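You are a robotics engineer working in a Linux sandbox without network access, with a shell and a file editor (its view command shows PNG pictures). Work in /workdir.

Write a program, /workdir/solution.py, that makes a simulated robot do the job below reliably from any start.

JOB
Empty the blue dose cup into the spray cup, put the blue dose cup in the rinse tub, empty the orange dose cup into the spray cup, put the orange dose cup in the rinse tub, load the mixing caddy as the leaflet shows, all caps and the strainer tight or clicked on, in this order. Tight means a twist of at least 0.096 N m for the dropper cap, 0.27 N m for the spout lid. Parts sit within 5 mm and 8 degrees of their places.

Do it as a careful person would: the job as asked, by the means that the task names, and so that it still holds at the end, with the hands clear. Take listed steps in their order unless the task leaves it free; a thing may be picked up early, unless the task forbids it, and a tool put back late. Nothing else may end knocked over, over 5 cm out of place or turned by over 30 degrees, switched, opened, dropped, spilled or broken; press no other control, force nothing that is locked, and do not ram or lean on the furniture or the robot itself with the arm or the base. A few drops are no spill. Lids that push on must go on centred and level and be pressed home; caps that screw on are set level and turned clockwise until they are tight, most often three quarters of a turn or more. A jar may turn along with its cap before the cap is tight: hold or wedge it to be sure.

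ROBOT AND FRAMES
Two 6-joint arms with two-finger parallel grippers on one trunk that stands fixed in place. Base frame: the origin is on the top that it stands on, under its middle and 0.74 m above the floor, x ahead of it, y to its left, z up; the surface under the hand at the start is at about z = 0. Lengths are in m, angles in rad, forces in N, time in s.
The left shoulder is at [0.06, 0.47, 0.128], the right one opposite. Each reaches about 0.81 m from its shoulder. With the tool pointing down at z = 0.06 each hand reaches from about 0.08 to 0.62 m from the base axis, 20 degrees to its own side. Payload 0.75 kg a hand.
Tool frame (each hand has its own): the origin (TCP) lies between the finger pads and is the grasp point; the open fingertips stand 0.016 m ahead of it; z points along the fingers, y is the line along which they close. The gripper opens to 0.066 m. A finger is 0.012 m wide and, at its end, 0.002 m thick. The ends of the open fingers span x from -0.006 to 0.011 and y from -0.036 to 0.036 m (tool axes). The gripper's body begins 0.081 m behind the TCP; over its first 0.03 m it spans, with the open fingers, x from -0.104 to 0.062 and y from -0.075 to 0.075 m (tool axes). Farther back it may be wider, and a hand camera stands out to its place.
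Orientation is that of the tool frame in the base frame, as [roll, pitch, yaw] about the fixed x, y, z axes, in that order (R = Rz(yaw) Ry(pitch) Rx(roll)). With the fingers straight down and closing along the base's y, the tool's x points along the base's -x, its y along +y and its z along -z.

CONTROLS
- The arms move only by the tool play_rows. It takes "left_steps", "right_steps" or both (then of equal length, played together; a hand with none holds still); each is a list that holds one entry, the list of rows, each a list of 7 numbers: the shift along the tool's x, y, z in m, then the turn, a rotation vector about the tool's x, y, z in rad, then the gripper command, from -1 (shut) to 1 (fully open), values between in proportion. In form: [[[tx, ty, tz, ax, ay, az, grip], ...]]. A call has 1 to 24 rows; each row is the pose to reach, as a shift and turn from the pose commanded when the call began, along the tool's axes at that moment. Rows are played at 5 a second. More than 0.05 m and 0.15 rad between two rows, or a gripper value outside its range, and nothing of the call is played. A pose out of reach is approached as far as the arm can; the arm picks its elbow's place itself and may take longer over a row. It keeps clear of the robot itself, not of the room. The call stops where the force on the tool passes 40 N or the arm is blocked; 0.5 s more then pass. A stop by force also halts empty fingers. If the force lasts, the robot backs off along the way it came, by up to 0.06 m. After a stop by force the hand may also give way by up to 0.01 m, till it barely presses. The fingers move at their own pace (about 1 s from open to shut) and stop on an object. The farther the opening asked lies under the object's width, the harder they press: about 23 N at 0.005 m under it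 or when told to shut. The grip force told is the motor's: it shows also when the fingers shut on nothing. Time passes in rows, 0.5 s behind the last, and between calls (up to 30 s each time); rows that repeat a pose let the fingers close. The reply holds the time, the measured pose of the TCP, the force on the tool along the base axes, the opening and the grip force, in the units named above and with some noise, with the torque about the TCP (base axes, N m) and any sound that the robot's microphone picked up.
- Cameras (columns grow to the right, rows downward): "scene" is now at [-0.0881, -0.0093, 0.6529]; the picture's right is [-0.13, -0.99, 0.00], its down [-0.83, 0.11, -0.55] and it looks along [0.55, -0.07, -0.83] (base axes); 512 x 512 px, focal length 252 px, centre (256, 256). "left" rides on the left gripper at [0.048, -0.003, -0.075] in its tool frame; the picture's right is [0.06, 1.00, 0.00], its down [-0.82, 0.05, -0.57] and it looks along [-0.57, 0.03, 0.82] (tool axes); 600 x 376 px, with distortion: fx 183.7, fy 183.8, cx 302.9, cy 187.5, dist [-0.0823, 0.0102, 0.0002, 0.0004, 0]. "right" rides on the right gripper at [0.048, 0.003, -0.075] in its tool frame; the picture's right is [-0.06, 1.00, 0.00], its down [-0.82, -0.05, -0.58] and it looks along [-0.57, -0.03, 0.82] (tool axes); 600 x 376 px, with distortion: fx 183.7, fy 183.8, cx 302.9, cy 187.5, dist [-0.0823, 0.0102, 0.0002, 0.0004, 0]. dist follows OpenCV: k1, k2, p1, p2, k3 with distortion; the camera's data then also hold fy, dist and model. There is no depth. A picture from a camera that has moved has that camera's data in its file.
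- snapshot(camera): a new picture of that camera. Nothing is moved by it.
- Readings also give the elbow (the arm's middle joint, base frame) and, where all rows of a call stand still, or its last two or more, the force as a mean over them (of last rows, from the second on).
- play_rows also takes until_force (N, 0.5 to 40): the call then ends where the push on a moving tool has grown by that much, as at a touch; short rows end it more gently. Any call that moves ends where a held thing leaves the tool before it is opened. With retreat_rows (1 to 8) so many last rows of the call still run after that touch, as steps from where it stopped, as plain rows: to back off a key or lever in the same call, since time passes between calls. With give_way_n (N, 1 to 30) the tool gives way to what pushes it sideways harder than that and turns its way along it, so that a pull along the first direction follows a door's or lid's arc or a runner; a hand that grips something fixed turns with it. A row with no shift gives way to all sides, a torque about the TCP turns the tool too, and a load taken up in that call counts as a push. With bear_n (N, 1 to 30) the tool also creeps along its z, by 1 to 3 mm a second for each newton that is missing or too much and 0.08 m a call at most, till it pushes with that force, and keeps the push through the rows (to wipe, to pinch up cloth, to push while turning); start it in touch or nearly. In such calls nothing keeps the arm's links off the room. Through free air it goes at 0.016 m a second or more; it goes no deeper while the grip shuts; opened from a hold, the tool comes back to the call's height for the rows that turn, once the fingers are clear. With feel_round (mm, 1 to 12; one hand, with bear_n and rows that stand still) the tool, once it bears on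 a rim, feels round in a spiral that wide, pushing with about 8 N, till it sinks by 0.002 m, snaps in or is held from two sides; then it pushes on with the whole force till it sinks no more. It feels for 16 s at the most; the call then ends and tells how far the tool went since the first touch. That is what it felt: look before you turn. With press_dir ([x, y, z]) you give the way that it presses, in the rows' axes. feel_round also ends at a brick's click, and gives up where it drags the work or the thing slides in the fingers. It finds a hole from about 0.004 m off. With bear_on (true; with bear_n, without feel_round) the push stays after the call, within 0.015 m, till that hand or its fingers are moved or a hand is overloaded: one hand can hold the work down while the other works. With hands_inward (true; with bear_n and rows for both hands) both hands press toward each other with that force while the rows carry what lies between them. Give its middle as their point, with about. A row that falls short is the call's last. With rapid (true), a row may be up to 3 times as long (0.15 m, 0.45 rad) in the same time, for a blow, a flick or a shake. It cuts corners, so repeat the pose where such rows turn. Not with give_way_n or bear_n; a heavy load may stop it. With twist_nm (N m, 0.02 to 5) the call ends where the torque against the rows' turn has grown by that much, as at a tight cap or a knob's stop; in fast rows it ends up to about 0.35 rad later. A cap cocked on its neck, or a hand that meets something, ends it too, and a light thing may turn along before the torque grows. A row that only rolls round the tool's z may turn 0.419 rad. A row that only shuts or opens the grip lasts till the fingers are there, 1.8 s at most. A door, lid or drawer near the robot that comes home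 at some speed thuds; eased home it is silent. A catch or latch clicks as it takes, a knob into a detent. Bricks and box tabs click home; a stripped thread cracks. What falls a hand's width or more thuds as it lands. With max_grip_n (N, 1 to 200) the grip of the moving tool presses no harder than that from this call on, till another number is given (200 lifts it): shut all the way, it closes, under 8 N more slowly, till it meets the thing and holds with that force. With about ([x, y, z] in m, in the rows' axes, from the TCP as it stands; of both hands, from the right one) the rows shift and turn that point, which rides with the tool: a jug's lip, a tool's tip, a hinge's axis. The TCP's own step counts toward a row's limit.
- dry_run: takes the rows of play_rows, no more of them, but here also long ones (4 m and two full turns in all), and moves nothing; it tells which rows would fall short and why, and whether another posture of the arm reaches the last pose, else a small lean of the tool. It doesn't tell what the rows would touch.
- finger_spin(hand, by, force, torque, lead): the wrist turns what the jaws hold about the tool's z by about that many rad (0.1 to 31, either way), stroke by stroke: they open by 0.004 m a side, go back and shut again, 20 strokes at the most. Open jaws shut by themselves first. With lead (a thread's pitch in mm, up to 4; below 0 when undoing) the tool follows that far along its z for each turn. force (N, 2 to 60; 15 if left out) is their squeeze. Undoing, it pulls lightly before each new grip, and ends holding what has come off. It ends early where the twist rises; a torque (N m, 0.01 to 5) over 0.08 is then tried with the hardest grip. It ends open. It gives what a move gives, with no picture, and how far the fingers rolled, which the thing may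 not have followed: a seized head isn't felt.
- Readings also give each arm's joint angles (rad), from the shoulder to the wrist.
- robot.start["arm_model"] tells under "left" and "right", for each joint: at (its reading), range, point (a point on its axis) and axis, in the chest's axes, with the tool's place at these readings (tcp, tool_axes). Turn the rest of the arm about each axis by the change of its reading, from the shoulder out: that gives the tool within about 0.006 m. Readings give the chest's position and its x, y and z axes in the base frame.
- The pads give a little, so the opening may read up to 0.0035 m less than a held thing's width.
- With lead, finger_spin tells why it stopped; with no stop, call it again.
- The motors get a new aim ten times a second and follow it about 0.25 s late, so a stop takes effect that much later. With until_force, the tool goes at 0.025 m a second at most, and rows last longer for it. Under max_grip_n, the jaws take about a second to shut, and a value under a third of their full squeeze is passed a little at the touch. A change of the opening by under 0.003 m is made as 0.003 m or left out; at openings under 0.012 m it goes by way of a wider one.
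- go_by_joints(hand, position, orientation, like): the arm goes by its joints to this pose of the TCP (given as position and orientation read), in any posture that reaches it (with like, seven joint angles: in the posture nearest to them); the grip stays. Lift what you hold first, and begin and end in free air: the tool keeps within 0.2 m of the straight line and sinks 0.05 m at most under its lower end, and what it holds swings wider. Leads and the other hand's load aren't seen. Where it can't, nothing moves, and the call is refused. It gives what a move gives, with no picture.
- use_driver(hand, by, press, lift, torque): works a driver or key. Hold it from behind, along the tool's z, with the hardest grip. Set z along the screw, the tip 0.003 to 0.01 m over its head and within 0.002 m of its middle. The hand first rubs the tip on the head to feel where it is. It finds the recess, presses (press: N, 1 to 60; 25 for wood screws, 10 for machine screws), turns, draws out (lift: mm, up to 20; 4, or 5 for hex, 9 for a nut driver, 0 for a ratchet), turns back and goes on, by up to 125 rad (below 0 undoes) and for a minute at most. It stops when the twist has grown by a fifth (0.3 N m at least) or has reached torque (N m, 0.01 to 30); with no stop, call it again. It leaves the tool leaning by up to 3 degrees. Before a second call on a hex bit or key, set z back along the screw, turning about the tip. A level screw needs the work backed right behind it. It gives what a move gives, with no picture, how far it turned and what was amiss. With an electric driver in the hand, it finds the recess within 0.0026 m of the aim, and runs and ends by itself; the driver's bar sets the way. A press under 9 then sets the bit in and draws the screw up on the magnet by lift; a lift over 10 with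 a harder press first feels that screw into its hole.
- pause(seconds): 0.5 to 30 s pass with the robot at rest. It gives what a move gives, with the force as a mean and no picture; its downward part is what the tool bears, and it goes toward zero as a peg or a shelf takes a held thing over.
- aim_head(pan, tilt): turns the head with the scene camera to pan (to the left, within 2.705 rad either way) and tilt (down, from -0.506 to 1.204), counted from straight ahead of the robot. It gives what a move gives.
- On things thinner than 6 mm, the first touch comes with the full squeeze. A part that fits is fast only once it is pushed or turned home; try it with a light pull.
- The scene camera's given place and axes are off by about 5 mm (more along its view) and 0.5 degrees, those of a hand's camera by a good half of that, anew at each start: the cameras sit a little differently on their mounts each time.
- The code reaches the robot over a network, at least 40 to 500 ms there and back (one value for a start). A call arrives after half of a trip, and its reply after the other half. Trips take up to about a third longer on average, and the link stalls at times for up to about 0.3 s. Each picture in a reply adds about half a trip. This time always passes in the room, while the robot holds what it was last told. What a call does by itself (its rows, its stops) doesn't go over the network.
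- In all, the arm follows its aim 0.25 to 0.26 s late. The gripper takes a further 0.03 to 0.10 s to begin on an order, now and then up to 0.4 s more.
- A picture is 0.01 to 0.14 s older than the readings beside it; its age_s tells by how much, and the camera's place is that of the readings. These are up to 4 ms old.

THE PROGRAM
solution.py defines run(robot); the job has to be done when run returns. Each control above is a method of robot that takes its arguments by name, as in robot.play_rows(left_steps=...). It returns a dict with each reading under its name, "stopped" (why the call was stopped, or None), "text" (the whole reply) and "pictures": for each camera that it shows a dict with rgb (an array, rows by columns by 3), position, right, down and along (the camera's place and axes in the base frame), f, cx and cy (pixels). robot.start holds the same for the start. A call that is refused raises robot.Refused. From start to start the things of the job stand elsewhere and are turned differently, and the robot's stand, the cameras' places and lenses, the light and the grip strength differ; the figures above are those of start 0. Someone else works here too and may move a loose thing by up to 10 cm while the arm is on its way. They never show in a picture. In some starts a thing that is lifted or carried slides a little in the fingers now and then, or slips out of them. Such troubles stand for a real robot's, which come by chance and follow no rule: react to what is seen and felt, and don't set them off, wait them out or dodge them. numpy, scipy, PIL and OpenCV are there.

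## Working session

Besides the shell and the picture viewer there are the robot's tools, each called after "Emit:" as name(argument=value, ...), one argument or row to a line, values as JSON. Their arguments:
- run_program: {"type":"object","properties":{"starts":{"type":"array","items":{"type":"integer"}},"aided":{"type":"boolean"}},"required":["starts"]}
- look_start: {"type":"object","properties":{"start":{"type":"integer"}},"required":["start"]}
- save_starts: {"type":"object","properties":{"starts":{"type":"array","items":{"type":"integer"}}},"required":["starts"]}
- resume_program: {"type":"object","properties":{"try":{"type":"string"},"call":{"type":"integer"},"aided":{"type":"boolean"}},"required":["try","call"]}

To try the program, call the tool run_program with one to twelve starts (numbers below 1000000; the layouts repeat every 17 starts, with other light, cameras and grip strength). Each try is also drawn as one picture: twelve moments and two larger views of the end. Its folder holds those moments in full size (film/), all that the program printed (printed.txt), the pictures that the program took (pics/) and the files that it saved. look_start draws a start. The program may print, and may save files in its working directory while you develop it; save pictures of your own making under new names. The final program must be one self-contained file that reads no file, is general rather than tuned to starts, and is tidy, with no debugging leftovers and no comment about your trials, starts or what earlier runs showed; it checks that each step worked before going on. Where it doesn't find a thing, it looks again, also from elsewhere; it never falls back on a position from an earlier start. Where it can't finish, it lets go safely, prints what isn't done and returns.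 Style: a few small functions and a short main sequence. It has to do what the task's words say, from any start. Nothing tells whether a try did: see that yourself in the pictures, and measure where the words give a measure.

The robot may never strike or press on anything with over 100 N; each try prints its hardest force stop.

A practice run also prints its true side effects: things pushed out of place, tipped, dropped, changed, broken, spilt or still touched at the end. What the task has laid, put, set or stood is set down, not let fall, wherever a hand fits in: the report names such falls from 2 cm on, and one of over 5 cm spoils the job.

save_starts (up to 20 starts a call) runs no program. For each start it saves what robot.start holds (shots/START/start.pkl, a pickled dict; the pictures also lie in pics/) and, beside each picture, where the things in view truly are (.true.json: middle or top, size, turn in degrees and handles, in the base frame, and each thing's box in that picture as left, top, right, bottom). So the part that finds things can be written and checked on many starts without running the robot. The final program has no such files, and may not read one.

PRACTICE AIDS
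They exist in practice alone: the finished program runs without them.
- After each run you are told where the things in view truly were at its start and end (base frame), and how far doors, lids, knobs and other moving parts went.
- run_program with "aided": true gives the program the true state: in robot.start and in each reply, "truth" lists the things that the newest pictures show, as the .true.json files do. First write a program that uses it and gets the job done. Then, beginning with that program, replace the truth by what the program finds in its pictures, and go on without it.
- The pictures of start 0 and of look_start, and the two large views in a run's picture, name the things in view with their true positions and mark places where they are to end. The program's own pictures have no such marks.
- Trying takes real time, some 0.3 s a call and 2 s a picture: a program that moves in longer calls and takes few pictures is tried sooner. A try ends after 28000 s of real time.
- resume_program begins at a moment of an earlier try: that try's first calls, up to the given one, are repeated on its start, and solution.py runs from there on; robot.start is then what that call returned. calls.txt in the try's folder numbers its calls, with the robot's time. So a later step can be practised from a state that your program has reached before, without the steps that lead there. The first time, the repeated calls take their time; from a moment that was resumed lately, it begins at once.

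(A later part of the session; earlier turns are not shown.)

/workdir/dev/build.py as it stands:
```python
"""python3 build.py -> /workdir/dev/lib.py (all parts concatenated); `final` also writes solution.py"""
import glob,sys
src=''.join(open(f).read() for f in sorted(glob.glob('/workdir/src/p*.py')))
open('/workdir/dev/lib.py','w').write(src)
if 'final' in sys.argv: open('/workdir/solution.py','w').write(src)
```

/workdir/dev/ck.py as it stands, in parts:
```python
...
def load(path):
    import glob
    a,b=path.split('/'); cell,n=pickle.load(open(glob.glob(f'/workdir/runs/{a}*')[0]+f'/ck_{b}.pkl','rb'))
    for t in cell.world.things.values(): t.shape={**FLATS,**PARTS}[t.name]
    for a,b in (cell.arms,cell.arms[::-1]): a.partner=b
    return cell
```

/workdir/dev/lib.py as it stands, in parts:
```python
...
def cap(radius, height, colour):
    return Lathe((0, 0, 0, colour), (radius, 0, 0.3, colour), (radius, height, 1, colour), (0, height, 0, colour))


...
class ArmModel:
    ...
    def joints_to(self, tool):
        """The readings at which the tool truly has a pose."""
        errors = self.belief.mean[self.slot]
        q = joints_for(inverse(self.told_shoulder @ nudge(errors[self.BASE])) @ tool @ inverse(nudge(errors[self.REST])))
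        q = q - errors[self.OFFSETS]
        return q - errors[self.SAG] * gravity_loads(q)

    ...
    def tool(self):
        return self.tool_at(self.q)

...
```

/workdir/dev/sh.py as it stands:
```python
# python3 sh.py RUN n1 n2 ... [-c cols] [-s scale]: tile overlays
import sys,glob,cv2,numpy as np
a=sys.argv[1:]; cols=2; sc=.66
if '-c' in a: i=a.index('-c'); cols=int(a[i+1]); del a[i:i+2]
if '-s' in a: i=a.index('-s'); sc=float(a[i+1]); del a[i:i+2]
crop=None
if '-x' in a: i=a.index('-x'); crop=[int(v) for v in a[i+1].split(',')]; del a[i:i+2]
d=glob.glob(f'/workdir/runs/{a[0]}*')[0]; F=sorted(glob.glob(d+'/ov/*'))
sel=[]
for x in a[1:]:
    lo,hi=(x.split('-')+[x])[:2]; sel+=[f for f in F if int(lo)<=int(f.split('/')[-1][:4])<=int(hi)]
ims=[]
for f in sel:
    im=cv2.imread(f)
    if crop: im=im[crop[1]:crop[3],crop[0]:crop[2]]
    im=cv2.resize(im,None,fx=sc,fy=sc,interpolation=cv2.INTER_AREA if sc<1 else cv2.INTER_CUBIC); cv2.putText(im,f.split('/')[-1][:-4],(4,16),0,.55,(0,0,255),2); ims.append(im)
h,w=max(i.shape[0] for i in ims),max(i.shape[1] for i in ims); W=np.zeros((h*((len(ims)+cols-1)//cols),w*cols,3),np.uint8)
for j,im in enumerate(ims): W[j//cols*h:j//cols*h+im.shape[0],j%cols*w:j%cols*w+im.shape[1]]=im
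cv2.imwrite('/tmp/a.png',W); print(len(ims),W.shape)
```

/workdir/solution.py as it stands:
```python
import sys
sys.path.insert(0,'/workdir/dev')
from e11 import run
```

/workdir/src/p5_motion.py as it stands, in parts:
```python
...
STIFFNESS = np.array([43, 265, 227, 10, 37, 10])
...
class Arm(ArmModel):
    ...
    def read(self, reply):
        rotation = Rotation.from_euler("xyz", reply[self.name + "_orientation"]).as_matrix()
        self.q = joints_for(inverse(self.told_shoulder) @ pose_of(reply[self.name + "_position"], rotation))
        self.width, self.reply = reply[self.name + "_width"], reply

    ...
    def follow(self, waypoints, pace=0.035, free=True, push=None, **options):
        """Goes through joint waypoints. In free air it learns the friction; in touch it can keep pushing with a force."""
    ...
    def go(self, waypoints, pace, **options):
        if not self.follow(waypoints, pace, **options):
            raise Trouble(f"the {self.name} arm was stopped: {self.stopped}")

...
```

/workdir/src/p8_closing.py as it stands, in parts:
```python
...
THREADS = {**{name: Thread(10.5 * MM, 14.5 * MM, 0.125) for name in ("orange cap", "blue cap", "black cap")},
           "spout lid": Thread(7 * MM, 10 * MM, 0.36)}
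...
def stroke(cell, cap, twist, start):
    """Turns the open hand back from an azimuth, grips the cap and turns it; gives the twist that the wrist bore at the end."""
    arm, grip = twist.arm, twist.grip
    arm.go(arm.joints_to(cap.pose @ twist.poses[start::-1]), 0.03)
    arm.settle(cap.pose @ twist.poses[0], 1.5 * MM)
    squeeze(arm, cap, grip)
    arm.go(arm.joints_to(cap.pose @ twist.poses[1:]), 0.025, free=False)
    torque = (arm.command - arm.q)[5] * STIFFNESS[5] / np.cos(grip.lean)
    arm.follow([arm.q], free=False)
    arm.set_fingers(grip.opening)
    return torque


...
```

Emit:
resume_program(
  try="029_start0",
  call=118,
  aided=true,
)

```text
start 0: the program ran to its end; ended at 455 s after 91 calls; force stops 0; side effects: mx cup is still touched; mx lid is still touched; picture: runs/030_start0/film.png
truly, at the start (base frame, m): blue dose cup middle [0.354, 0.075, 0.03], turned -21.0 degrees; spray cup middle [0.48, 0.043, 0.045], turned 119.0 degrees; rinse tub inside top [0.322, 0.349, 0.004], turned -71.0 degrees; orange dose cup middle [0.566, 0.284, 0.022], turned -128.0 degrees; mixing caddy middle [0.336, -0.1, 0.016], turned -90.0 degrees; reducer dropper middle [0.458, -0.338, 0.082], turned 135.0 degrees; gloss dropper middle [0.333, -0.378, 0.067], turned -90.0 degrees; paint dropper middle [0.266, -0.489, 0.049], turned -98.0 degrees; dropper cap middle [0.509, -0.433, 0.01], turned 20.0 degrees; dropper cap middle [0.245, -0.295, 0.018], turned 90.0 degrees; dropper cap middle [0.475, -0.137, 0.01], turned -108.0 degrees; spout lid middle [0.194, 0.203, 0.022], turned -176.0 degrees; paint strainer middle [0.234, -0.04, 0.007], turned -22.0 degrees; dust cap middle [0.565, 0.18, 0.014], turned -24.0 degrees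; cup board middle [0.336, 0.15, 0.004], turned -90.0 degrees; polishing cloth middle [0.338, -0.624, 0.017], its own corners [[0.346, -0.633, 0.001], [0.391, -0.539, 0.001], [0.364, -0.552, 0.034], [0.264, -0.756, 0.001]], 26% lying open
truly, at the end (base frame, m): blue dose cup middle [0.354, 0.075, 0.03], turned -21.0 degrees; spray cup middle [0.267, -0.096, 0.05], turned 0.0 degrees; rinse tub inside top [0.322, 0.349, 0.004], turned -71.0 degrees; orange dose cup middle [0.566, 0.284, 0.022], turned -128.0 degrees; mixing caddy middle [0.307, -0.098, 0.016], turned -90.0 degrees; reducer dropper middle [0.458, -0.338, 0.082], turned 135.0 degrees; gloss dropper middle [0.333, -0.378, 0.067], turned -90.0 degrees; paint dropper middle [0.266, -0.489, 0.049], turned -98.0 degrees; dropper cap middle [0.509, -0.433, 0.01], turned 20.0 degrees; dropper cap middle [0.245, -0.295, 0.018], turned 90.0 degrees; spout lid middle [0.266, -0.096, 0.097], turned 163.0 degrees; paint strainer middle [0.22, -0.041, 0.007], turned -12.0 degrees; dust cap middle [0.565, 0.18, 0.014], turned -24.0 degrees; bottle board middle [0.336, -0.34, 0.004], turned -90.0 degrees; cup board middle [0.336, 0.149, 0.004], turned -90.0 degrees; mixing leaflet middle [0.626, -0.1, 0.133], turned -90.0 degrees
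^^^^^^^^^^^^^^^^^^^^^^^^^^^^^^^^^^^^^^^^^^^^^^^^^^
                                      orientation=Rotation.from_matrix(tool[:3, :3]).as_euler("xyz").tolist()))
                                      ^^^^^^^^^^^^^^^^^^^^^^^^^^^^^^^^^^^^^^^^^^^^^^^^^^^^^^^^^^^^^^^^^^^^^^^^
  File "/workdir/dev/tr.py", line 13, in f
    r=getattr(s.r,n)(**k); s.n+=1; s.last=r
           ~~~~~~~~~~~~^^
Refused: it found no way there; nothing moved

real 181 cpu 14 calls 208
```

```bash
cd /workdir/runs/030_start0; cut -c1-260 out.txt | head -90; ls ov
```

```text
[ 118] screw_on  spray cup spout lid
[ 118]   approach  spray cup Hold
[ 122]     look left dtool [ 0.8 -0.5 -1.8] spray:87
[ 124]     settle left calls 2 err [-0.3 -1.  -0.2] [ 0.  1. -2.]
[ 125]     look left dtool [ 0.4 -0.6 -0.8] spray:90
[ 131]     settle left calls 6 err [-0.9 -0.3  0.3] [-3.  3. -1.]
[ 132]   fingers left (0,200) -> 0.0511 22.5 moved [-1.2  0.3  0.4]
[ 132]   approach  spout lid Hold
[ 135]     look right dtool [0.9 0.2 0.1] cadc:98(1.3,0.1) spray:79(1.2,0.3) spout:91(1.9,0.5)
[ 137]     settle right calls 2 err [-0.2 -0.4 -2.5] [ 7.  6. -3.]
[ 138]     look right dtool [0.2 0.4 0. ] spout:91
[ 141]     settle right calls 3 err [-0.4 -0.1  0.4] [-3.  1. -3.]
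[ 143]   settle right calls 1 err [-0.2  0.1 -2.9] [ 4.  4. -0.]
[ 144]   fingers right (0,200) -> 0.0588 23.2 moved [-0.4 -0.3 -0.3]
[ 147]   fingers right (0.066) -> 0.066 0.1 moved [-0.1 -0.3 -0.2]
[ 147]   stroke 7 grip(h7,l-10) torque 0.072 cap z 84.3 ([0.299, -0.103, 0.101], -140.0, 0, [0.083, 0.118]) ([0.298, -0.103, 0.05], 102.0, 0, [0.008, 0.091])
[ 148]   look right dtool [-0.4  0.4  0.1] spout:86
[ 150]   settle right calls 1 err [ 0.4  0.5 -0.5] [-2. -0.  2.]
[ 151]   fingers right (0,200) -> 0.0576 22.5 moved [ 0.  -0.4 -0.2]
[ 154]   fingers right (0.066) -> 0.066 0.1 moved [-0.3  0.1  0.1]
[ 154]   stroke 7 grip(h7,l-10) torque 0.004 cap z 83.9 ([0.299, -0.103, 0.1], 160.0, 0, [0.083, 0.117]) ([0.299, -0.103, 0.05], 102.0, 0, [0.009, 0.091])
[ 155]   look right dtool [-0.   0.2 -0.1] spout:88
[ 157]   settle right calls 1 err [0.8 0.5 0.1] [ 2. -1.  2.]
[ 158]   fingers right (0,200) -> 0.0576 23.0 moved [-0.  -0.1 -0.1]
[ 161]   fingers right (0.066) -> 0.066 0.0 moved [-0.3 -0.1 -0.3]
[ 161]   stroke 7 grip(h7,l-10) torque 0.076 cap z 83.1 ([0.299, -0.103, 0.1], 100.0, 0, [0.082, 0.117]) ([0.299, -0.104, 0.05], 102.0, 0, [0.009, 0.091])
[ 162]   look right dtool [ 0.4 -0.  -0.1] spout:90
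[ 164]   settle right calls 1 err [-0.  -0.1 -0.3] [-1. -0. -1.]
[ 165]   fingers right (0,200) -> 0.0588 22.6 moved [-0.5  0.3 -0.4]
[ 168]   fingers right (0.066) -> 0.066 0.1 moved [ 0.5 -0.1 -0.4]
[ 168]   stroke 7 grip(h7,l-10) torque 0.099 cap z 82.7 ([0.299, -0.104, 0.099], 41.0, 0, [0.081, 0.116]) ([0.298, -0.104, 0.05], 102.0, 0, [0.008, 0.091])
[ 169]   look right dtool [ 0.2  0.3 -0.1] spout:88(1.0,0.2)
[ 171]   settle right calls 1 err [-0.2  0.1 -0.4] [ 1. -2. -1.]
[ 172]   fingers right (0,200) -> 0.0581 22.9 moved [ 0.2 -0.1 -0.3]
[ 175]   fingers right (0.066) -> 0.066 0.0 moved [-0.6 -0.2 -0. ]
[ 175]   stroke 7 grip(h7,l-10) torque 0.034 cap z 81.9 ([0.298, -0.104, 0.098], -19.0, 0, [0.081, 0.115]) ([0.297, -0.104, 0.05], 102.0, 0, [0.008, 0.091])
[ 176]   look right dtool [ 0.4 -0.  -0. ] spray:79(1.0,0.5) spout:90(1.0,0.1)
[ 178]   settle right calls 1 err [-0.2 -0.1 -0.1] [ 1. -1. -0.]
[ 179]   fingers right (0,200) -> 0.0576 22.9 moved [ 0.6  0.3 -0. ]
[ 182]   fingers right (0.066) -> 0.066 0.0 moved [-0.4  0.1 -0.1]
[ 182]   stroke 7 grip(h7,l-10) torque 0.26 cap z 81.2 ([0.298, -0.104, 0.097], -77.0, 0, [0.08, 0.114]) ([0.298, -0.104, 0.049], 102.0, 0, [0.008, 0.091])
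[ 183]   look right dtool [ 0.5  0.2 -0.1] spout:89
[ 185]   settle right calls 1 err [ 0.  -1.2 -0.4] [6. 2. 2.]
[ 186]   fingers right (0,200) -> 0.0586 22.8 moved [ 0.1  1.2 -0.1]
[ 189]   fingers right (0.066) -> 0.066 0.0 moved [-0.9 -0.2 -0.6]
[ 189]   stroke 7 grip(h7,l-10) torque 0.282 cap z 80.5 ([0.288, -0.101, 0.098], -134.0, 3, [0.079, 0.117]) ([0.286, -0.099, 0.05], 63.0, 3, [0.008, 0.093])
[ 190]   look right dtool [ 0.5  0.1 -0. ] cadc:98(12.2,0.9) spray:0(2.2,0.1) spout:90(11.1,2.2)
[ 193]   settle right calls 2 err [ 0.9  0.3 -1.2] [-1.  3. -1.]
[ 194]   fingers right (0,200) -> 0.0586 23.2 moved [-0.8 -1.5  0.2]
[ 197]   fingers right (0.066) -> 0.0658 0.1 moved [ 0.  -0.1 -0.2]
[ 197]   stroke 7 grip(h7,l-10) torque 0.466 cap z 81.2 ([0.279, -0.098, 0.097], 177.0, 2, [0.079, 0.116]) ([0.277, -0.097, 0.05], 14.0, 2, [0.007, 0.093])
[ 198]   look right dtool [ 0.5 -0.1 -0.3] cadc:98(8.6,0.2) spray:36(8.6,0.2) spout:91(9.9,0.4)
[ 205]   settle right calls 6 err [ 3.4  2.5 -2.2] [ 2.  9. 10.]
[ 206]   fingers right (0,200) -> 0.0569 23.3 moved [-2.7 -2.3  0.4]
[ 208]   STOPPED stopped in row 4 (right hand): the held thing left the tool; the commanded pose is now the measured one
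[ 208]   TEXT stopped in row 4 (right hand): the held thing left the tool; the commanded pose is now the measured one
[ 208] Traceback (most recent call last):
  File "/workdir/dev/tr.py", line 91, in run
    try: f(robot)
         ~^^^^^^^
  File "/workdir/dev/e11.py", line 24, in run
    screw_on(cell,cup,lid); checkpoint(cell,'lid')
    ~~~~~~~~^^^^^^^^^^^^^^
  File "/workdir/dev/tr.py", line 41, in g
    try: r=f(*a,**k)
           ~^^^^^^^^
  File "/workdir/dev/lib.py", line 1667, in screw_on
    torques.append(stroke(cell, cap, twist, start))
                   ~~~~~~^^^^^^^^^^^^^^^^^^^^^^^^^
  File "/workdir/dev/tr.py", line 113, in stroke
    r=_stroke(cell,cap,twist,start); a=twist.arm; jar=G.get('jar');
  File "/workdir/dev/lib.py", line 1648, in stroke
    arm.follow([arm.q], free=False)
    ~~~~~~~~~~^^^^^^^^^^^^^^^^^^^^^
  File "/workdir/dev/tr.py", line 103, in follow
    q0=self.q; le=self.learned.copy(); r=_follow(self,waypoints,*a,**k)
                                         ~~~~~~~^^^^^^^^^^^^^^^^^^^^^^^
  File "/workdir/dev/lib.py", line 1029, in follow
    arrived = self.send(commands + commands[-1:] * 2 + [q + self.lead(q, 0) + bias], **options)
  File "/workdir/dev/lib.py", line 1004, in send
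    self.take_command()
    ~~~~~~~~~~~~~~~~~^^
  File "/workdir/dev/lib.py", line 990, in take_command
    self.read(self.robot.go_by_joints(hand=self.name, position=tool[:3, 3].tolist(), like=self.reply[self.name + "_joint angles"],
              ~~~~~~~~~~~~~~~~~~~~~~~^^^^^^^^^^^^^^^^^^^^^^^^^^^^^^^^^^^^^^^^^^^^^^^^^^^^^^^^^^^^^^^^^^^^^^^^^^^^^^^^^^^^^^^^^^^^^
                                      orientation=Rotation.from_matrix(tool[:3, :3]).as_euler("xyz").tolist()))
                                      ^^^^^^^^^^^^^^^^^^^^^^^^^^^^^^^^^^^^^^^^^^^^^^^^^^^^^^^^^^^^^^^^^^^^^^^^
  File "/workdir/dev/tr.py", line 13, in f
    r=getattr(s.r,n)(**k); s.n+=1; s.last=r
0122_left.jpg
0125_left.jpg
0135_right.jpg
0138_right.jpg
0148_right.jpg
0155_right.jpg
0162_right.jpg
0169_right.jpg
0176_right.jpg
0183_right.jpg
0190_right.jpg
0198_right.jpg
```

View /workdir/runs/030_start0/film.png

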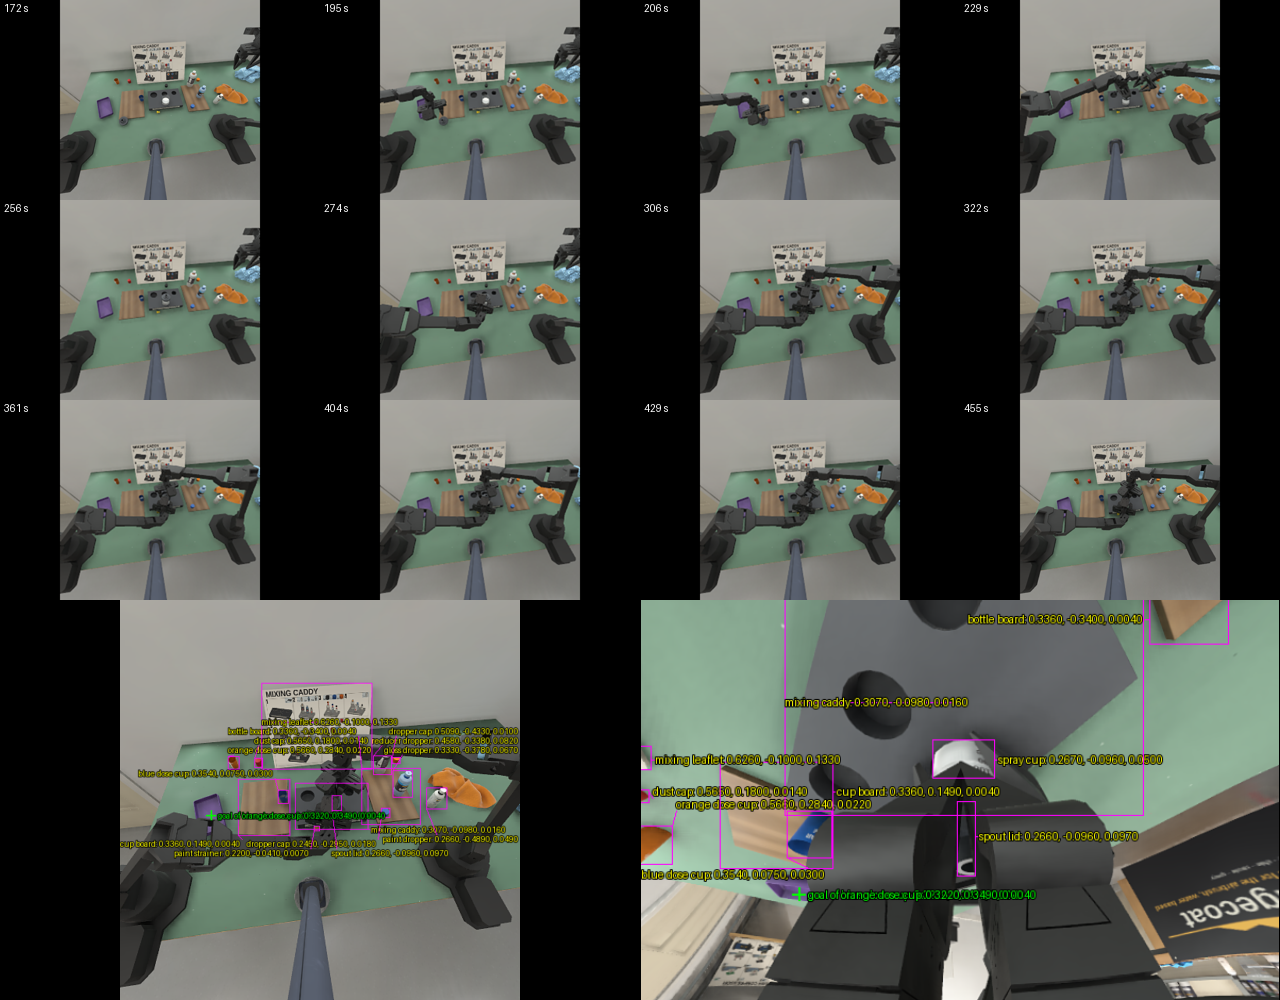

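```bash
cd /workdir/dev; export OMP_NUM_THREADS=1; cat > d2.py <<'EOF'
from dv import *
import glob
log=pickle.load(open(glob.glob(f'/workdir/runs/{sys.argv[1]}*')[0]+'/log.pkl','rb')); n0=int(sys.argv[2])
for i,(n,k,r) in enumerate(log):
    if n!='play_rows' or not int(sys.argv[3])<=i+n0<=int(sys.argv[4]): continue
    side='left' if 'left_steps' in k else 'right'; rows=np.array(k[side+'_steps'][0])
    print(i+n0,side[0],len(rows),'rot',rows[-1,3:6].round(2),'| R F',r['right_contact_force'],'T',r['right_ft_torque'],r['right_width'],'| L F',r['left_contact_force'],'T',r['left_ft_torque'],r['left_width'],np.round(r['left_position'],4))
EOF
python3 d2.py 030 118 132 210
```

```text
132 l 4 rot [0. 0. 0.] | R F [1.7, 0.3, -0.1] T [0.01, 0.02, 0.02] 0.066 | L F [-1.9, -0.6, 1.1] T [0.01, -0.12, 0.21] 0.0511 [ 0.2904 -0.1034  0.0552]
133 r 24 rot [-0.26  0.03 -2.44] | R F [-5.3, -6.9, -1.8] T [-0.19, 0.11, 0.03] 0.066 | L F [-0.9, 0.7, -0.4] T [0.0, -0.09, 0.16] 0.0511 [ 0.2906 -0.1034  0.0552]
134 r 7 rot [-0.02 -0.01 -0.39] | R F [0.0, -0.3, -0.1] T [-0.04, 0.11, 0.02] 0.066 | L F [-0.6, 1.2, 0.4] T [-0.02, -0.13, 0.12] 0.0511 [ 0.2906 -0.1034  0.0552]
136 r 6 rot [ 0.01 -0.   -0.  ] | R F [1.7, 2.7, -0.4] T [-0.08, 0.16, -0.05] 0.066 | L F [-0.6, 0.1, 0.1] T [0.05, -0.1, 0.07] 0.0511 [ 0.2907 -0.1034  0.0552]
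137 r 4 rot [0. 0. 0.] | R F [-1.2, -2.1, -1.8] T [0.18, -0.14, -0.03] 0.066 | L F [0.1, 0.9, 0.5] T [-0.03, -0.14, 0.11] 0.0511 [ 0.2907 -0.1035  0.0552]
139 r 6 rot [-0. -0.  0.] | R F [-1.1, -0.6, -2.0] T [0.11, -0.14, 0.01] 0.066 | L F [-0.7, 0.3, 0.3] T [0.0, -0.1, 0.11] 0.0511 [ 0.2907 -0.1035  0.0552]
140 r 4 rot [-0.  0. -0.] | R F [0.5, 0.7, 0.1] T [-0.18, 0.1, 0.02] 0.066 | L F [0.1, -0.3, -0.2] T [0.0, -0.09, 0.11] 0.0511 [ 0.2907 -0.1035  0.0552]
141 r 4 rot [ 0. -0. -0.] | R F [-1.0, -0.5, -0.9] T [0.01, 0.06, -0.01] 0.066 | L F [-0.6, 0.9, -0.1] T [-0.01, -0.05, 0.13] 0.0511 [ 0.2908 -0.1035  0.0552]
142 r 10 rot [-0.09 -0.   -0.51] | R F [-1.3, 0.1, -3.0] T [0.17, -0.2, 0.02] 0.066 | L F [-0.9, 0.4, -0.4] T [0.0, -0.11, 0.11] 0.0511 [ 0.2908 -0.1035  0.0552]
143 r 4 rot [0. 0. 0.] | R F [0.6, 1.4, 0.8] T [-0.19, 0.06, 0.03] 0.066 | L F [-0.6, -0.1, -0.6] T [0.01, -0.08, 0.14] 0.0511 [ 0.2908 -0.1035  0.0552]
144 r 4 rot [0. 0. 0.] | R F [-6.0, -8.1, 0.7] T [0.19, -0.11, 0.0] 0.0588 | L F [0.0, 0.4, 0.9] T [0.02, -0.07, 0.07] 0.0511 [ 0.2907 -0.1036  0.0553]
145 r 21 rot [0.18 0.01 1.03] | R F [-2.3, -0.6, 0.7] T [-0.09, -0.1, 0.07] 0.0588 | L F [0.9, 5.7, 0.1] T [0.01, 0.13, -0.21] 0.0511 [ 0.2917 -0.1028  0.0552]
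146 r 4 rot [-0.    0.   -0.01] | R F [-5.2, -5.1, 0.3] T [0.13, -0.24, 0.0] 0.0588 | L F [1.6, 6.2, 0.1] T [-0.05, 0.23, -0.11] 0.0511 [ 0.2916 -0.1031  0.0554]
147 r 4 rot [0. 0. 0.] | R F [-3.5, -4.8, -1.9] T [-0.01, 0.08, -0.01] 0.066 | L F [0.7, 5.6, -0.1] T [-0.04, 0.07, 0.03] 0.0511 [ 0.2912 -0.103   0.0555]
149 r 16 rot [-0.18 -0.01 -1.02] | R F [-0.5, -0.4, -1.6] T [0.15, -0.18, 0.0] 0.066 | L F [0.4, 5.0, 0.6] T [0.02, 0.07, -0.1] 0.0511 [ 0.291  -0.1035  0.0558]
150 r 4 rot [ 0. -0. -0.] | R F [-1.7, -1.3, -2.6] T [0.04, 0.05, -0.02] 0.066 | L F [-0.9, 4.6, -0.3] T [0.0, 0.07, -0.07] 0.0511 [ 0.291  -0.1035  0.0558]
151 r 4 rot [0. 0. 0.] | R F [-5.6, -4.6, 0.1] T [0.16, -0.22, -0.06] 0.0576 | L F [1.1, 4.9, 2.1] T [0.05, 0.23, -0.15] 0.0511 [ 0.291  -0.1039  0.0558]
152 r 21 rot [0.18 0.01 1.03] | R F [3.9, 3.5, 2.3] T [-0.16, 0.21, 0.1] 0.0576 | L F [0.3, 3.1, 0.0] T [-0.05, -0.05, -0.04] 0.0511 [ 0.2914 -0.1037  0.0556]
153 r 4 rot [-0.  0.  0.] | R F [-1.4, -1.9, -0.1] T [-0.02, -0.14, -0.03] 0.0576 | L F [0.7, 3.3, 0.5] T [-0.05, 0.11, -0.04] 0.0511 [ 0.2914 -0.1037  0.0556]
154 r 4 rot [0. 0. 0.] | R F [2.0, 3.8, 0.5] T [-0.19, 0.01, 0.02] 0.066 | L F [-0.3, 2.1, -0.3] T [-0.02, 0.03, 0.05] 0.0511 [ 0.2913 -0.1038  0.0556]
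156 r 16 rot [-0.18 -0.01 -1.03] | R F [-1.1, -1.4, -3.5] T [0.13, -0.19, -0.02] 0.066 | L F [0.6, 2.2, -0.6] T [0.03, 0.04, 0.0] 0.0511 [ 0.2912 -0.1039  0.0555]
157 r 4 rot [ 0. -0. -0.] | R F [0.1, 0.9, -1.6] T [0.11, -0.19, -0.04] 0.066 | L F [0.0, 2.5, 0.0] T [-0.03, 0.02, 0.0] 0.0511 [ 0.2911 -0.1039  0.0554]
158 r 4 rot [0. 0. 0.] | R F [-1.0, 0.2, -0.1] T [0.06, -0.16, -0.02] 0.0576 | L F [0.9, 3.6, 0.0] T [0.01, 0.14, -0.05] 0.0511 [ 0.2911 -0.104   0.0555]
159 r 21 rot [0.18 0.01 1.03] | R F [-4.4, -6.5, 0.5] T [0.28, -0.22, 0.02] 0.0576 | L F [0.2, 2.6, 1.1] T [-0.06, 0.25, -0.1] 0.0511 [ 0.2911 -0.1041  0.0557]
160 r 4 rot [-0.    0.   -0.01] | R F [-4.2, -2.9, 0.2] T [0.2, -0.3, -0.03] 0.0576 | L F [0.7, 2.3, 0.9] T [-0.03, 0.21, -0.11] 0.0511 [ 0.2912 -0.1042  0.0559]
161 r 4 rot [0. 0. 0.] | R F [-1.5, -0.5, -1.3] T [0.01, -0.15, -0.01] 0.066 | L F [0.1, 1.9, 0.5] T [0.01, -0.01, 0.03] 0.0511 [ 0.2911 -0.1042  0.0558]
163 r 16 rot [-0.18 -0.01 -1.02] | R F [-1.6, -1.3, -2.2] T [0.17, -0.22, -0.03] 0.066 | L F [0.0, 1.5, -0.7] T [-0.06, 0.0, 0.01] 0.0511 [ 0.2911 -0.1041  0.0556]
164 r 4 rot [0. 0. 0.] | R F [0.0, 0.4, -2.1] T [-0.06, -0.07, -0.01] 0.066 | L F [0.9, 1.5, 0.2] T [0.04, -0.07, 0.0] 0.0511 [ 0.291  -0.1041  0.0556]
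165 r 4 rot [0. 0. 0.] | R F [-2.4, -2.0, 0.8] T [0.08, 0.04, -0.02] 0.0588 | L F [0.3, 2.2, 0.0] T [0.01, 0.06, 0.04] 0.0511 [ 0.2911 -0.1041  0.0556]
166 r 21 rot [0.18 0.01 1.03] | R F [2.7, 3.7, 0.3] T [-0.12, 0.24, 0.1] 0.0588 | L F [0.6, 1.5, -0.1] T [-0.02, 0.04, -0.04] 0.0511 [ 0.291  -0.1041  0.0555]
167 r 4 rot [-0.   -0.   -0.01] | R F [-2.1, -0.4, -0.3] T [0.11, -0.29, -0.07] 0.0588 | L F [-0.4, 0.2, 0.0] T [0.01, 0.13, 0.0] 0.0511 [ 0.291  -0.1042  0.0556]
168 r 4 rot [0. 0. 0.] | R F [-1.2, 0.2, -2.2] T [0.1, -0.2, -0.04] 0.066 | L F [1.0, 0.7, -0.7] T [0.01, -0.05, 0.0] 0.0511 [ 0.291  -0.1042  0.0555]
170 r 16 rot [-0.18 -0.   -1.02] | R F [-0.8, -1.1, -2.4] T [0.04, -0.16, -0.04] 0.066 | L F [-0.5, 0.8, 0.1] T [0.03, -0.02, -0.01] 0.0511 [ 0.2908 -0.1042  0.0553]
171 r 4 rot [ 0. -0.  0.] | R F [-3.2, -4.3, -3.4] T [0.18, -0.07, -0.06] 0.066 | L F [0.2, 1.3, 0.3] T [0.04, -0.03, -0.03] 0.0511 [ 0.2908 -0.1042  0.0553]
172 r 4 rot [0. 0. 0.] | R F [-5.4, -5.2, 0.3] T [0.12, -0.23, -0.02] 0.0581 | L F [0.0, 1.9, 0.8] T [0.05, 0.2, -0.09] 0.0511 [ 0.2908 -0.1043  0.0555]
173 r 21 rot [0.18 0.01 1.03] | R F [3.3, 2.5, 2.8] T [-0.08, 0.18, 0.09] 0.0581 | L F [-0.3, 0.9, -0.5] T [-0.1, -0.08, -0.04] 0.0509 [ 0.2904 -0.1041  0.0552]
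174 r 4 rot [-0.    0.   -0.01] | R F [1.4, 0.6, -0.6] T [-0.03, 0.19, 0.04] 0.0581 | L F [-0.7, 1.2, 0.2] T [-0.02, 0.05, -0.01] 0.0509 [ 0.2904 -0.1041  0.0552]
175 r 4 rot [0. 0. 0.] | R F [-0.4, -0.8, -1.5] T [0.07, -0.18, -0.04] 0.066 | L F [0.4, 0.8, 0.4] T [0.01, -0.09, 0.01] 0.0509 [ 0.29   -0.1045  0.0555]
177 r 16 rot [-0.17 -0.   -1.02] | R F [0.9, 1.5, -0.4] T [-0.06, 0.15, 0.07] 0.066 | L F [0.0, 0.8, 0.1] T [0.02, -0.07, 0.03] 0.0509 [ 0.29   -0.1045  0.0553]
178 r 4 rot [0. 0. 0.] | R F [3.1, 3.7, 1.0] T [-0.16, 0.02, 0.04] 0.066 | L F [-0.5, 0.6, 0.5] T [0.01, -0.07, 0.03] 0.0509 [ 0.29   -0.1045  0.0553]
179 r 4 rot [0. 0. 0.] | R F [1.4, 2.8, 0.6] T [-0.02, -0.09, 0.05] 0.0576 | L F [-0.2, 0.3, 0.4] T [0.0, 0.02, 0.02] 0.0509 [ 0.2901 -0.1044  0.0552]
180 r 21 rot [0.18 0.01 1.03] | R F [1.3, 2.2, -0.3] T [0.05, -0.06, 0.29] 0.0576 | L F [0.0, 1.0, -0.5] T [-0.07, 0.05, -0.14] 0.0509 [ 0.2899 -0.1045  0.0552]
181 r 4 rot [-0.    0.   -0.02] | R F [-3.0, -1.9, 0.3] T [0.07, -0.2, -0.01] 0.0576 | L F [0.9, 0.3, 0.9] T [0.0, 0.14, -0.03] 0.0509 [ 0.29   -0.1045  0.0553]
182 r 4 rot [0. 0. 0.] | R F [-0.5, -0.8, -0.7] T [-0.12, 0.04, 0.04] 0.066 | L F [0.3, 0.1, -0.3] T [-0.01, -0.1, 0.05] 0.0509 [ 0.2907 -0.1042  0.0554]
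184 r 16 rot [-0.18 -0.01 -1.  ] | R F [0.8, -2.6, -2.5] T [0.22, -0.1, -0.01] 0.066 | L F [0.5, 1.1, 0.4] T [0.01, -0.06, 0.04] 0.0509 [ 0.2905 -0.1043  0.0552]
185 r 4 rot [ 0. -0. -0.] | R F [5.6, 6.5, 0.9] T [-0.13, 0.2, 0.02] 0.066 | L F [0.3, 0.2, 0.6] T [0.02, -0.06, 0.04] 0.0509 [ 0.2904 -0.1043  0.0552]
186 r 4 rot [0. 0. 0.] | R F [2.1, 0.6, -0.3] T [-0.09, 0.0, 0.03] 0.0586 | L F [0.1, 1.0, -0.6] T [-0.08, -0.03, 0.01] 0.0509 [ 0.2903 -0.1043  0.0553]
187 r 21 rot [0.18 0.01 1.03] | R F [-3.0, 2.3, 2.1] T [-0.28, 0.17, 0.5] 0.0586 | L F [5.5, -7.3, -0.7] T [-0.06, 0.08, -0.33] 0.0468 [ 0.2968 -0.1039  0.0566]
188 r 4 rot [-0.01 -0.01 -0.04] | R F [-1.7, -1.8, 0.0] T [0.06, -0.25, -0.03] 0.0586 | L F [4.1, -6.4, -0.8] T [0.04, 0.11, -0.12] 0.0468 [ 0.2967 -0.1039  0.0567]
189 r 4 rot [0. 0. 0.] | R F [-1.4, -1.4, -2.2] T [0.14, -0.18, -0.08] 0.066 | L F [2.7, -4.0, 0.5] T [0.01, -0.09, -0.11] 0.0468 [ 0.2938 -0.1047  0.0563]
191 r 16 rot [-0.16 -0.04 -0.99] | R F [2.6, -0.1, -0.5] T [0.19, -0.09, -0.09] 0.066 | L F [2.8, -2.7, 0.3] T [-0.02, -0.1, -0.04] 0.0468 [ 0.2933 -0.1042  0.0557]
192 r 4 rot [-0. -0. -0.] | R F [1.8, 1.1, 0.9] T [0.17, -0.02, -0.03] 0.0658 | L F [2.0, -1.5, 0.1] T [-0.06, -0.16, -0.13] 0.0468 [ 0.293  -0.1041  0.0555]
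193 r 4 rot [ 0. -0. -0.] | R F [6.0, 4.9, 3.1] T [-0.15, 0.17, -0.02] 0.0658 | L F [1.4, -2.3, 0.5] T [-0.09, -0.11, -0.11] 0.0468 [ 0.293  -0.104   0.0555]
194 r 4 rot [0. 0. 0.] | R F [4.6, 7.4, 0.9] T [-0.09, -0.05, -0.01] 0.0586 | L F [1.7, -3.5, -0.5] T [0.06, -0.17, 0.16] 0.0468 [ 0.2925 -0.1044  0.0556]
195 r 21 rot [0.18 0.01 1.03] | R F [2.1, -0.9, 4.1] T [-0.46, 0.47, 0.9] 0.0576 | L F [2.2, 0.4, 0.4] T [-0.11, -0.14, -0.83] 0.0456 [ 0.2925 -0.1041  0.0547]
196 r 4 rot [-0.01  0.01 -0.06] | R F [2.2, 0.6, -0.3] T [0.15, -0.02, -0.02] 0.0578 | L F [2.0, -0.3, 0.9] T [0.1, -0.13, -0.23] 0.0456 [ 0.2925 -0.1041  0.0548]
197 r 4 rot [0. 0. 0.] | R F [2.3, 0.4, -0.9] T [0.23, -0.12, -0.05] 0.0658 | L F [0.2, 0.0, 0.0] T [0.06, -0.13, -0.25] 0.0456 [ 0.2904 -0.1048  0.0547]
199 r 16 rot [-0.16 -0.   -0.97] | R F [6.2, 2.3, -1.4] T [0.22, -0.24, -0.29] 0.066 | L F [-2.9, 0.5, 0.4] T [0.0, -0.25, 0.2] 0.0456 [ 0.2864 -0.1061  0.0548]
200 r 4 rot [-0.   -0.   -0.01] | R F [8.5, 3.5, 2.0] T [0.32, -0.23, -0.23] 0.066 | L F [-3.2, 0.5, 0.1] T [-0.15, -0.36, 0.11] 0.0456 [ 0.2861 -0.1061  0.0547]
201 r 4 rot [-0. -0. -0.] | R F [3.4, -4.2, 0.1] T [0.3, -0.27, -0.27] 0.0658 | L F [-2.7, 1.3, -0.6] T [-0.1, -0.36, 0.17] 0.0456 [ 0.2857 -0.1061  0.0548]
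202 r 4 rot [ 0. -0. -0.] | R F [5.1, -3.3, 1.5] T [0.25, -0.07, -0.24] 0.0655 | L F [-3.0, 1.2, -0.1] T [-0.22, -0.34, 0.09] 0.0456 [ 0.2857 -0.106   0.0547]
203 r 4 rot [-0. -0. -0.] | R F [10.3, 0.4, 4.3] T [0.39, -0.15, -0.24] 0.0653 | L F [-4.0, 1.5, 0.3] T [-0.34, -0.43, 0.04] 0.0456 [ 0.2857 -0.1059  0.0546]
204 r 4 rot [-0. -0. -0.] | R F [9.0, -2.0, 4.9] T [0.2, 0.05, -0.31] 0.0653 | L F [-3.1, 1.0, -0.3] T [-0.27, -0.45, 0.06] 0.0456 [ 0.2856 -0.1059  0.0546]
205 r 4 rot [-0. -0. -0.] | R F [9.4, -2.1, 4.7] T [0.19, -0.07, -0.29] 0.065 | L F [-3.5, 2.7, -0.4] T [-0.29, -0.51, 0.1] 0.0456 [ 0.2855 -0.1059  0.0546]
206 r 4 rot [0. 0. 0.] | R F [8.0, -0.6, 4.1] T [-0.11, 0.03, -0.29] 0.0569 | L F [-4.8, 1.1, 0.1] T [-0.07, -0.38, 0.24] 0.0456 [ 0.2834 -0.1069  0.0544]
207 r 21 rot [0.18 0.01 1.03] | R F [10.2, -20.4, 13.4] T [-0.47, 0.46, 0.38] 0.0343 | L F [-8.1, 12.2, 0.7] T [-0.69, -0.01, -0.39] 0.0458 [ 0.2839 -0.1034  0.0524]
208 r 4 rot [-0.02  0.04 -0.02] | R F [1.1, 0.3, 0.4] T [0.09, 0.02, -0.04] 0.0 | L F [-0.6, 2.0, 0.6] T [-0.04, -0.02, -0.1] 0.0456 [ 0.2817 -0.1051  0.0523]
```

```bash
cd /workdir/dev; python3 sh.py 030 125 183 190 198 -c 2 -s 0.6 2>&1 | tail -2
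```

```text
4 (902, 1440, 3)
```

View /tmp/a.png

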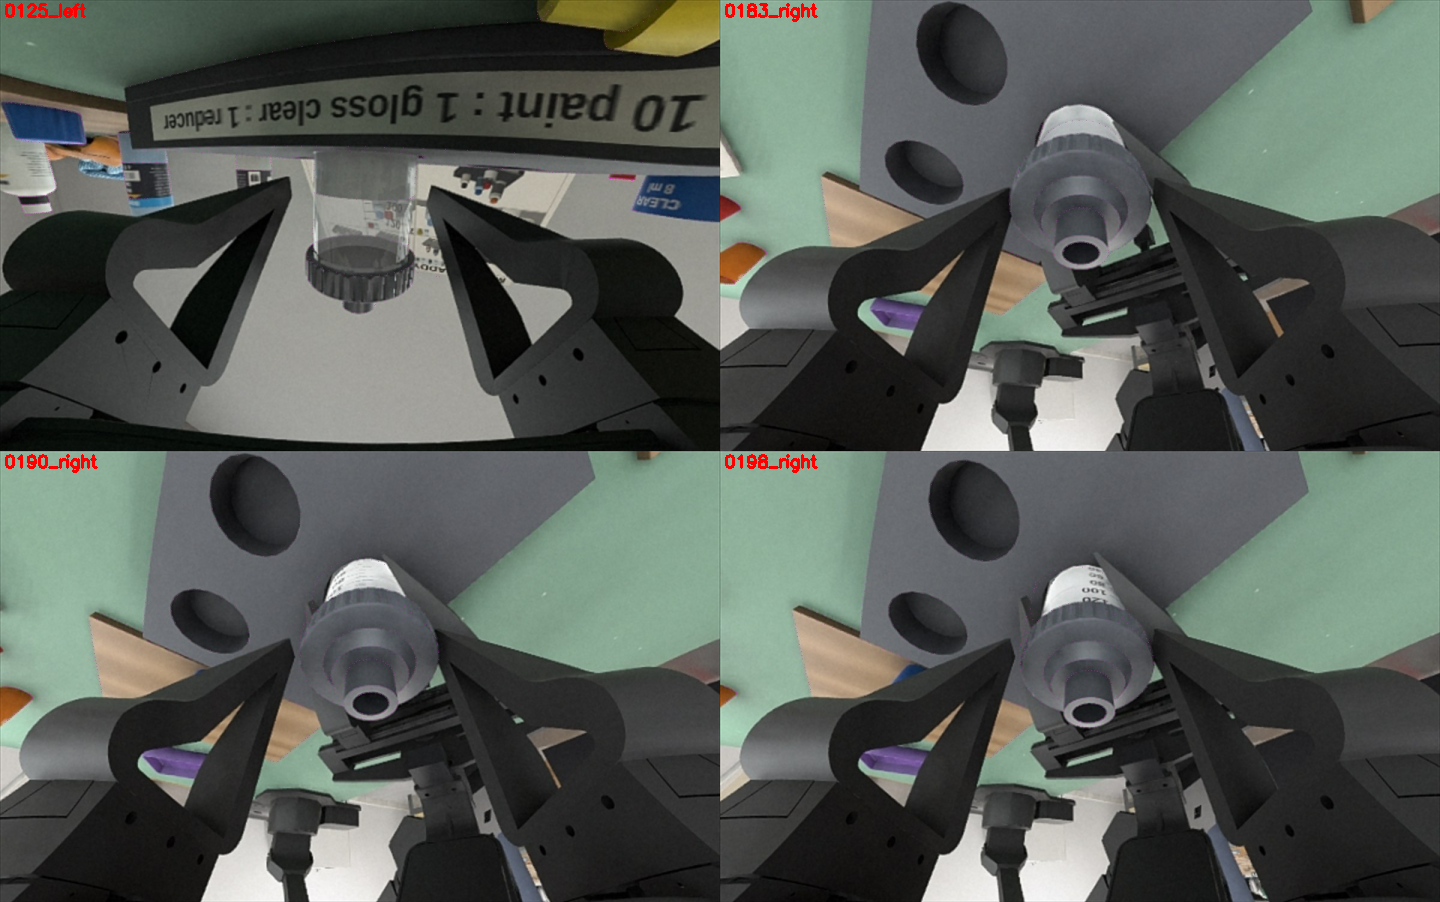

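```bash
cd /workdir/dev; export OMP_NUM_THREADS=1; python3 - <<'EOF'
p='../src/p5_motion.py'; s=open(p).read()
s=s.replace('''        self.read(self.robot.go_by_joints(hand=self.name, position=tool[:3, 3].tolist(), like=self.reply[self.name + "_joint angles"],
                                          orientation=Rotation.from_matrix(tool[:3, :3]).as_euler("xyz").tolist()))
''','''        with suppress(self.robot.Refused):
            self.read(self.robot.go_by_joints(hand=self.name, position=tool[:3, 3].tolist(), like=self.reply[self.name + "_joint angles"],
                                              orientation=Rotation.from_matrix(tool[:3, :3]).as_euler("xyz").tolist()))
''')
open(p,'w').write(s)
p='../src/p8_closing.py'; s=open(p).read()
s=s.replace('''    arm.go(arm.joints_to(cap.pose @ twist.poses[1:]), 0.025, free=False)
    torque = (arm.command - arm.q)[5] * STIFFNESS[5] / np.cos(grip.lean)
''','''    limit = THREADS[cap.name].torque
    if arm.follow(arm.joints_to(cap.pose @ twist.poses[1:]), 0.025, free=False, twist_nm=limit):
        torque = (arm.command - arm.q)[5] * STIFFNESS[5] / np.cos(grip.lean)
    else:
        torque = limit
''')
open(p,'w').write(s)
EOF
python3 build.py; grep -n "" ../runs/030_start0/calls.txt | sed -n '176,184p'; ls ../runs/030_start0/
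```

```text
176:176 383.8 s snapshot
177:177 388.1 s play_rows
178:178 389.5 s play_rows
179:179 391.8 s play_rows
180:180 396.7 s play_rows
181:181 398.1 s play_rows
182:182 399.7 s play_rows
183:183 399.8 s snapshot
184:184 404.0 s play_rows
calls.txt
film
film.png
log.pkl
moves.pkl
out.txt
ov
pics
printed.txt
solution.py
```

Emit:
resume_program(
  try="029_start0",
  call=118,
  aided=true,
)

```text
start 0: the program ran to its end; ended at 461 s after 86 calls; force stops 0; side effects: none; picture: runs/031_start0/film.png
truly, at the start (base frame, m): blue dose cup middle [0.354, 0.075, 0.03], turned -21.0 degrees; spray cup middle [0.48, 0.043, 0.045], turned 119.0 degrees; rinse tub inside top [0.322, 0.349, 0.004], turned -71.0 degrees; orange dose cup middle [0.566, 0.284, 0.022], turned -128.0 degrees; mixing caddy middle [0.336, -0.1, 0.016], turned -90.0 degrees; reducer dropper middle [0.458, -0.338, 0.082], turned 135.0 degrees; gloss dropper middle [0.333, -0.378, 0.067], turned -90.0 degrees; paint dropper middle [0.266, -0.489, 0.049], turned -98.0 degrees; dropper cap middle [0.509, -0.433, 0.01], turned 20.0 degrees; dropper cap middle [0.245, -0.295, 0.018], turned 90.0 degrees; dropper cap middle [0.475, -0.137, 0.01], turned -108.0 degrees; spout lid middle [0.194, 0.203, 0.022], turned -176.0 degrees; paint strainer middle [0.234, -0.04, 0.007], turned -22.0 degrees; dust cap middle [0.565, 0.18, 0.014], turned -24.0 degrees; cup board middle [0.336, 0.15, 0.004], turned -90.0 degrees; polishing cloth middle [0.338, -0.624, 0.017], its own corners [[0.346, -0.633, 0.001], [0.391, -0.539, 0.001], [0.364, -0.552, 0.034], [0.264, -0.756, 0.001]], 26% lying open
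truly, at the end (base frame, m): blue dose cup middle [0.354, 0.075, 0.03], turned -21.0 degrees; spray cup middle [0.298, -0.103, 0.049], turned 104.0 degrees; rinse tub inside top [0.322, 0.349, 0.004], turned -71.0 degrees; orange dose cup middle [0.566, 0.284, 0.022], turned -128.0 degrees; mixing caddy middle [0.336, -0.102, 0.016], turned -90.0 degrees; reducer dropper middle [0.458, -0.338, 0.082], turned 135.0 degrees; gloss dropper middle [0.333, -0.378, 0.067], turned -90.0 degrees; paint dropper middle [0.266, -0.489, 0.049], turned -98.0 degrees; dropper cap middle [0.509, -0.433, 0.01], turned 20.0 degrees; dropper cap middle [0.245, -0.295, 0.018], turned 90.0 degrees; dropper cap middle [0.475, -0.137, 0.01], turned -108.0 degrees; spout lid middle [0.298, -0.103, 0.097], turned -73.0 degrees; paint strainer middle [0.234, -0.04, 0.007], turned -22.0 degrees; dust cap middle [0.565, 0.18, 0.014], turned -24.0 degrees; rinse tub middle [0.322, 0.349, 0.011], turned -71.0 degrees; polishing cloth middle [0.338, -0.624, 0.017], its own corners [[0.346, -0.633, 0.001], [0.391, -0.539, 0.001], [0.364, -0.552, 0.034], [0.264, -0.756, 0.001]], 26% lying open
(-1)); arm=t.holder
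    ~~~~~~~~^^^^^^^^^^^^^^^^^^^^^^^^^^^^^^^^^^^^^^^^^^^^
  File "/workdir/dev/tr.py", line 41, in g
    try: r=f(*a,**k)
           ~^^^^^^^^
  File "/workdir/dev/lib.py", line 1493, in take_for
    seat, hold = stopover(cell.world, thing, later_costs())
                 ~~~~~~~~^^^^^^^^^^^^^^^^^^^^^^^^^^^^^^^^^^
  File "/workdir/dev/tr.py", line 41, in g
    try: r=f(*a,**k)
           ~^^^^^^^^
  File "/workdir/dev/lib.py", line 1380, in stopover
    raise Trouble(f"neither hand can take the {thing.name} anywhere")
lib.Trouble: neither hand can take the strainer anywhere

real 157 cpu 20 calls 202
```

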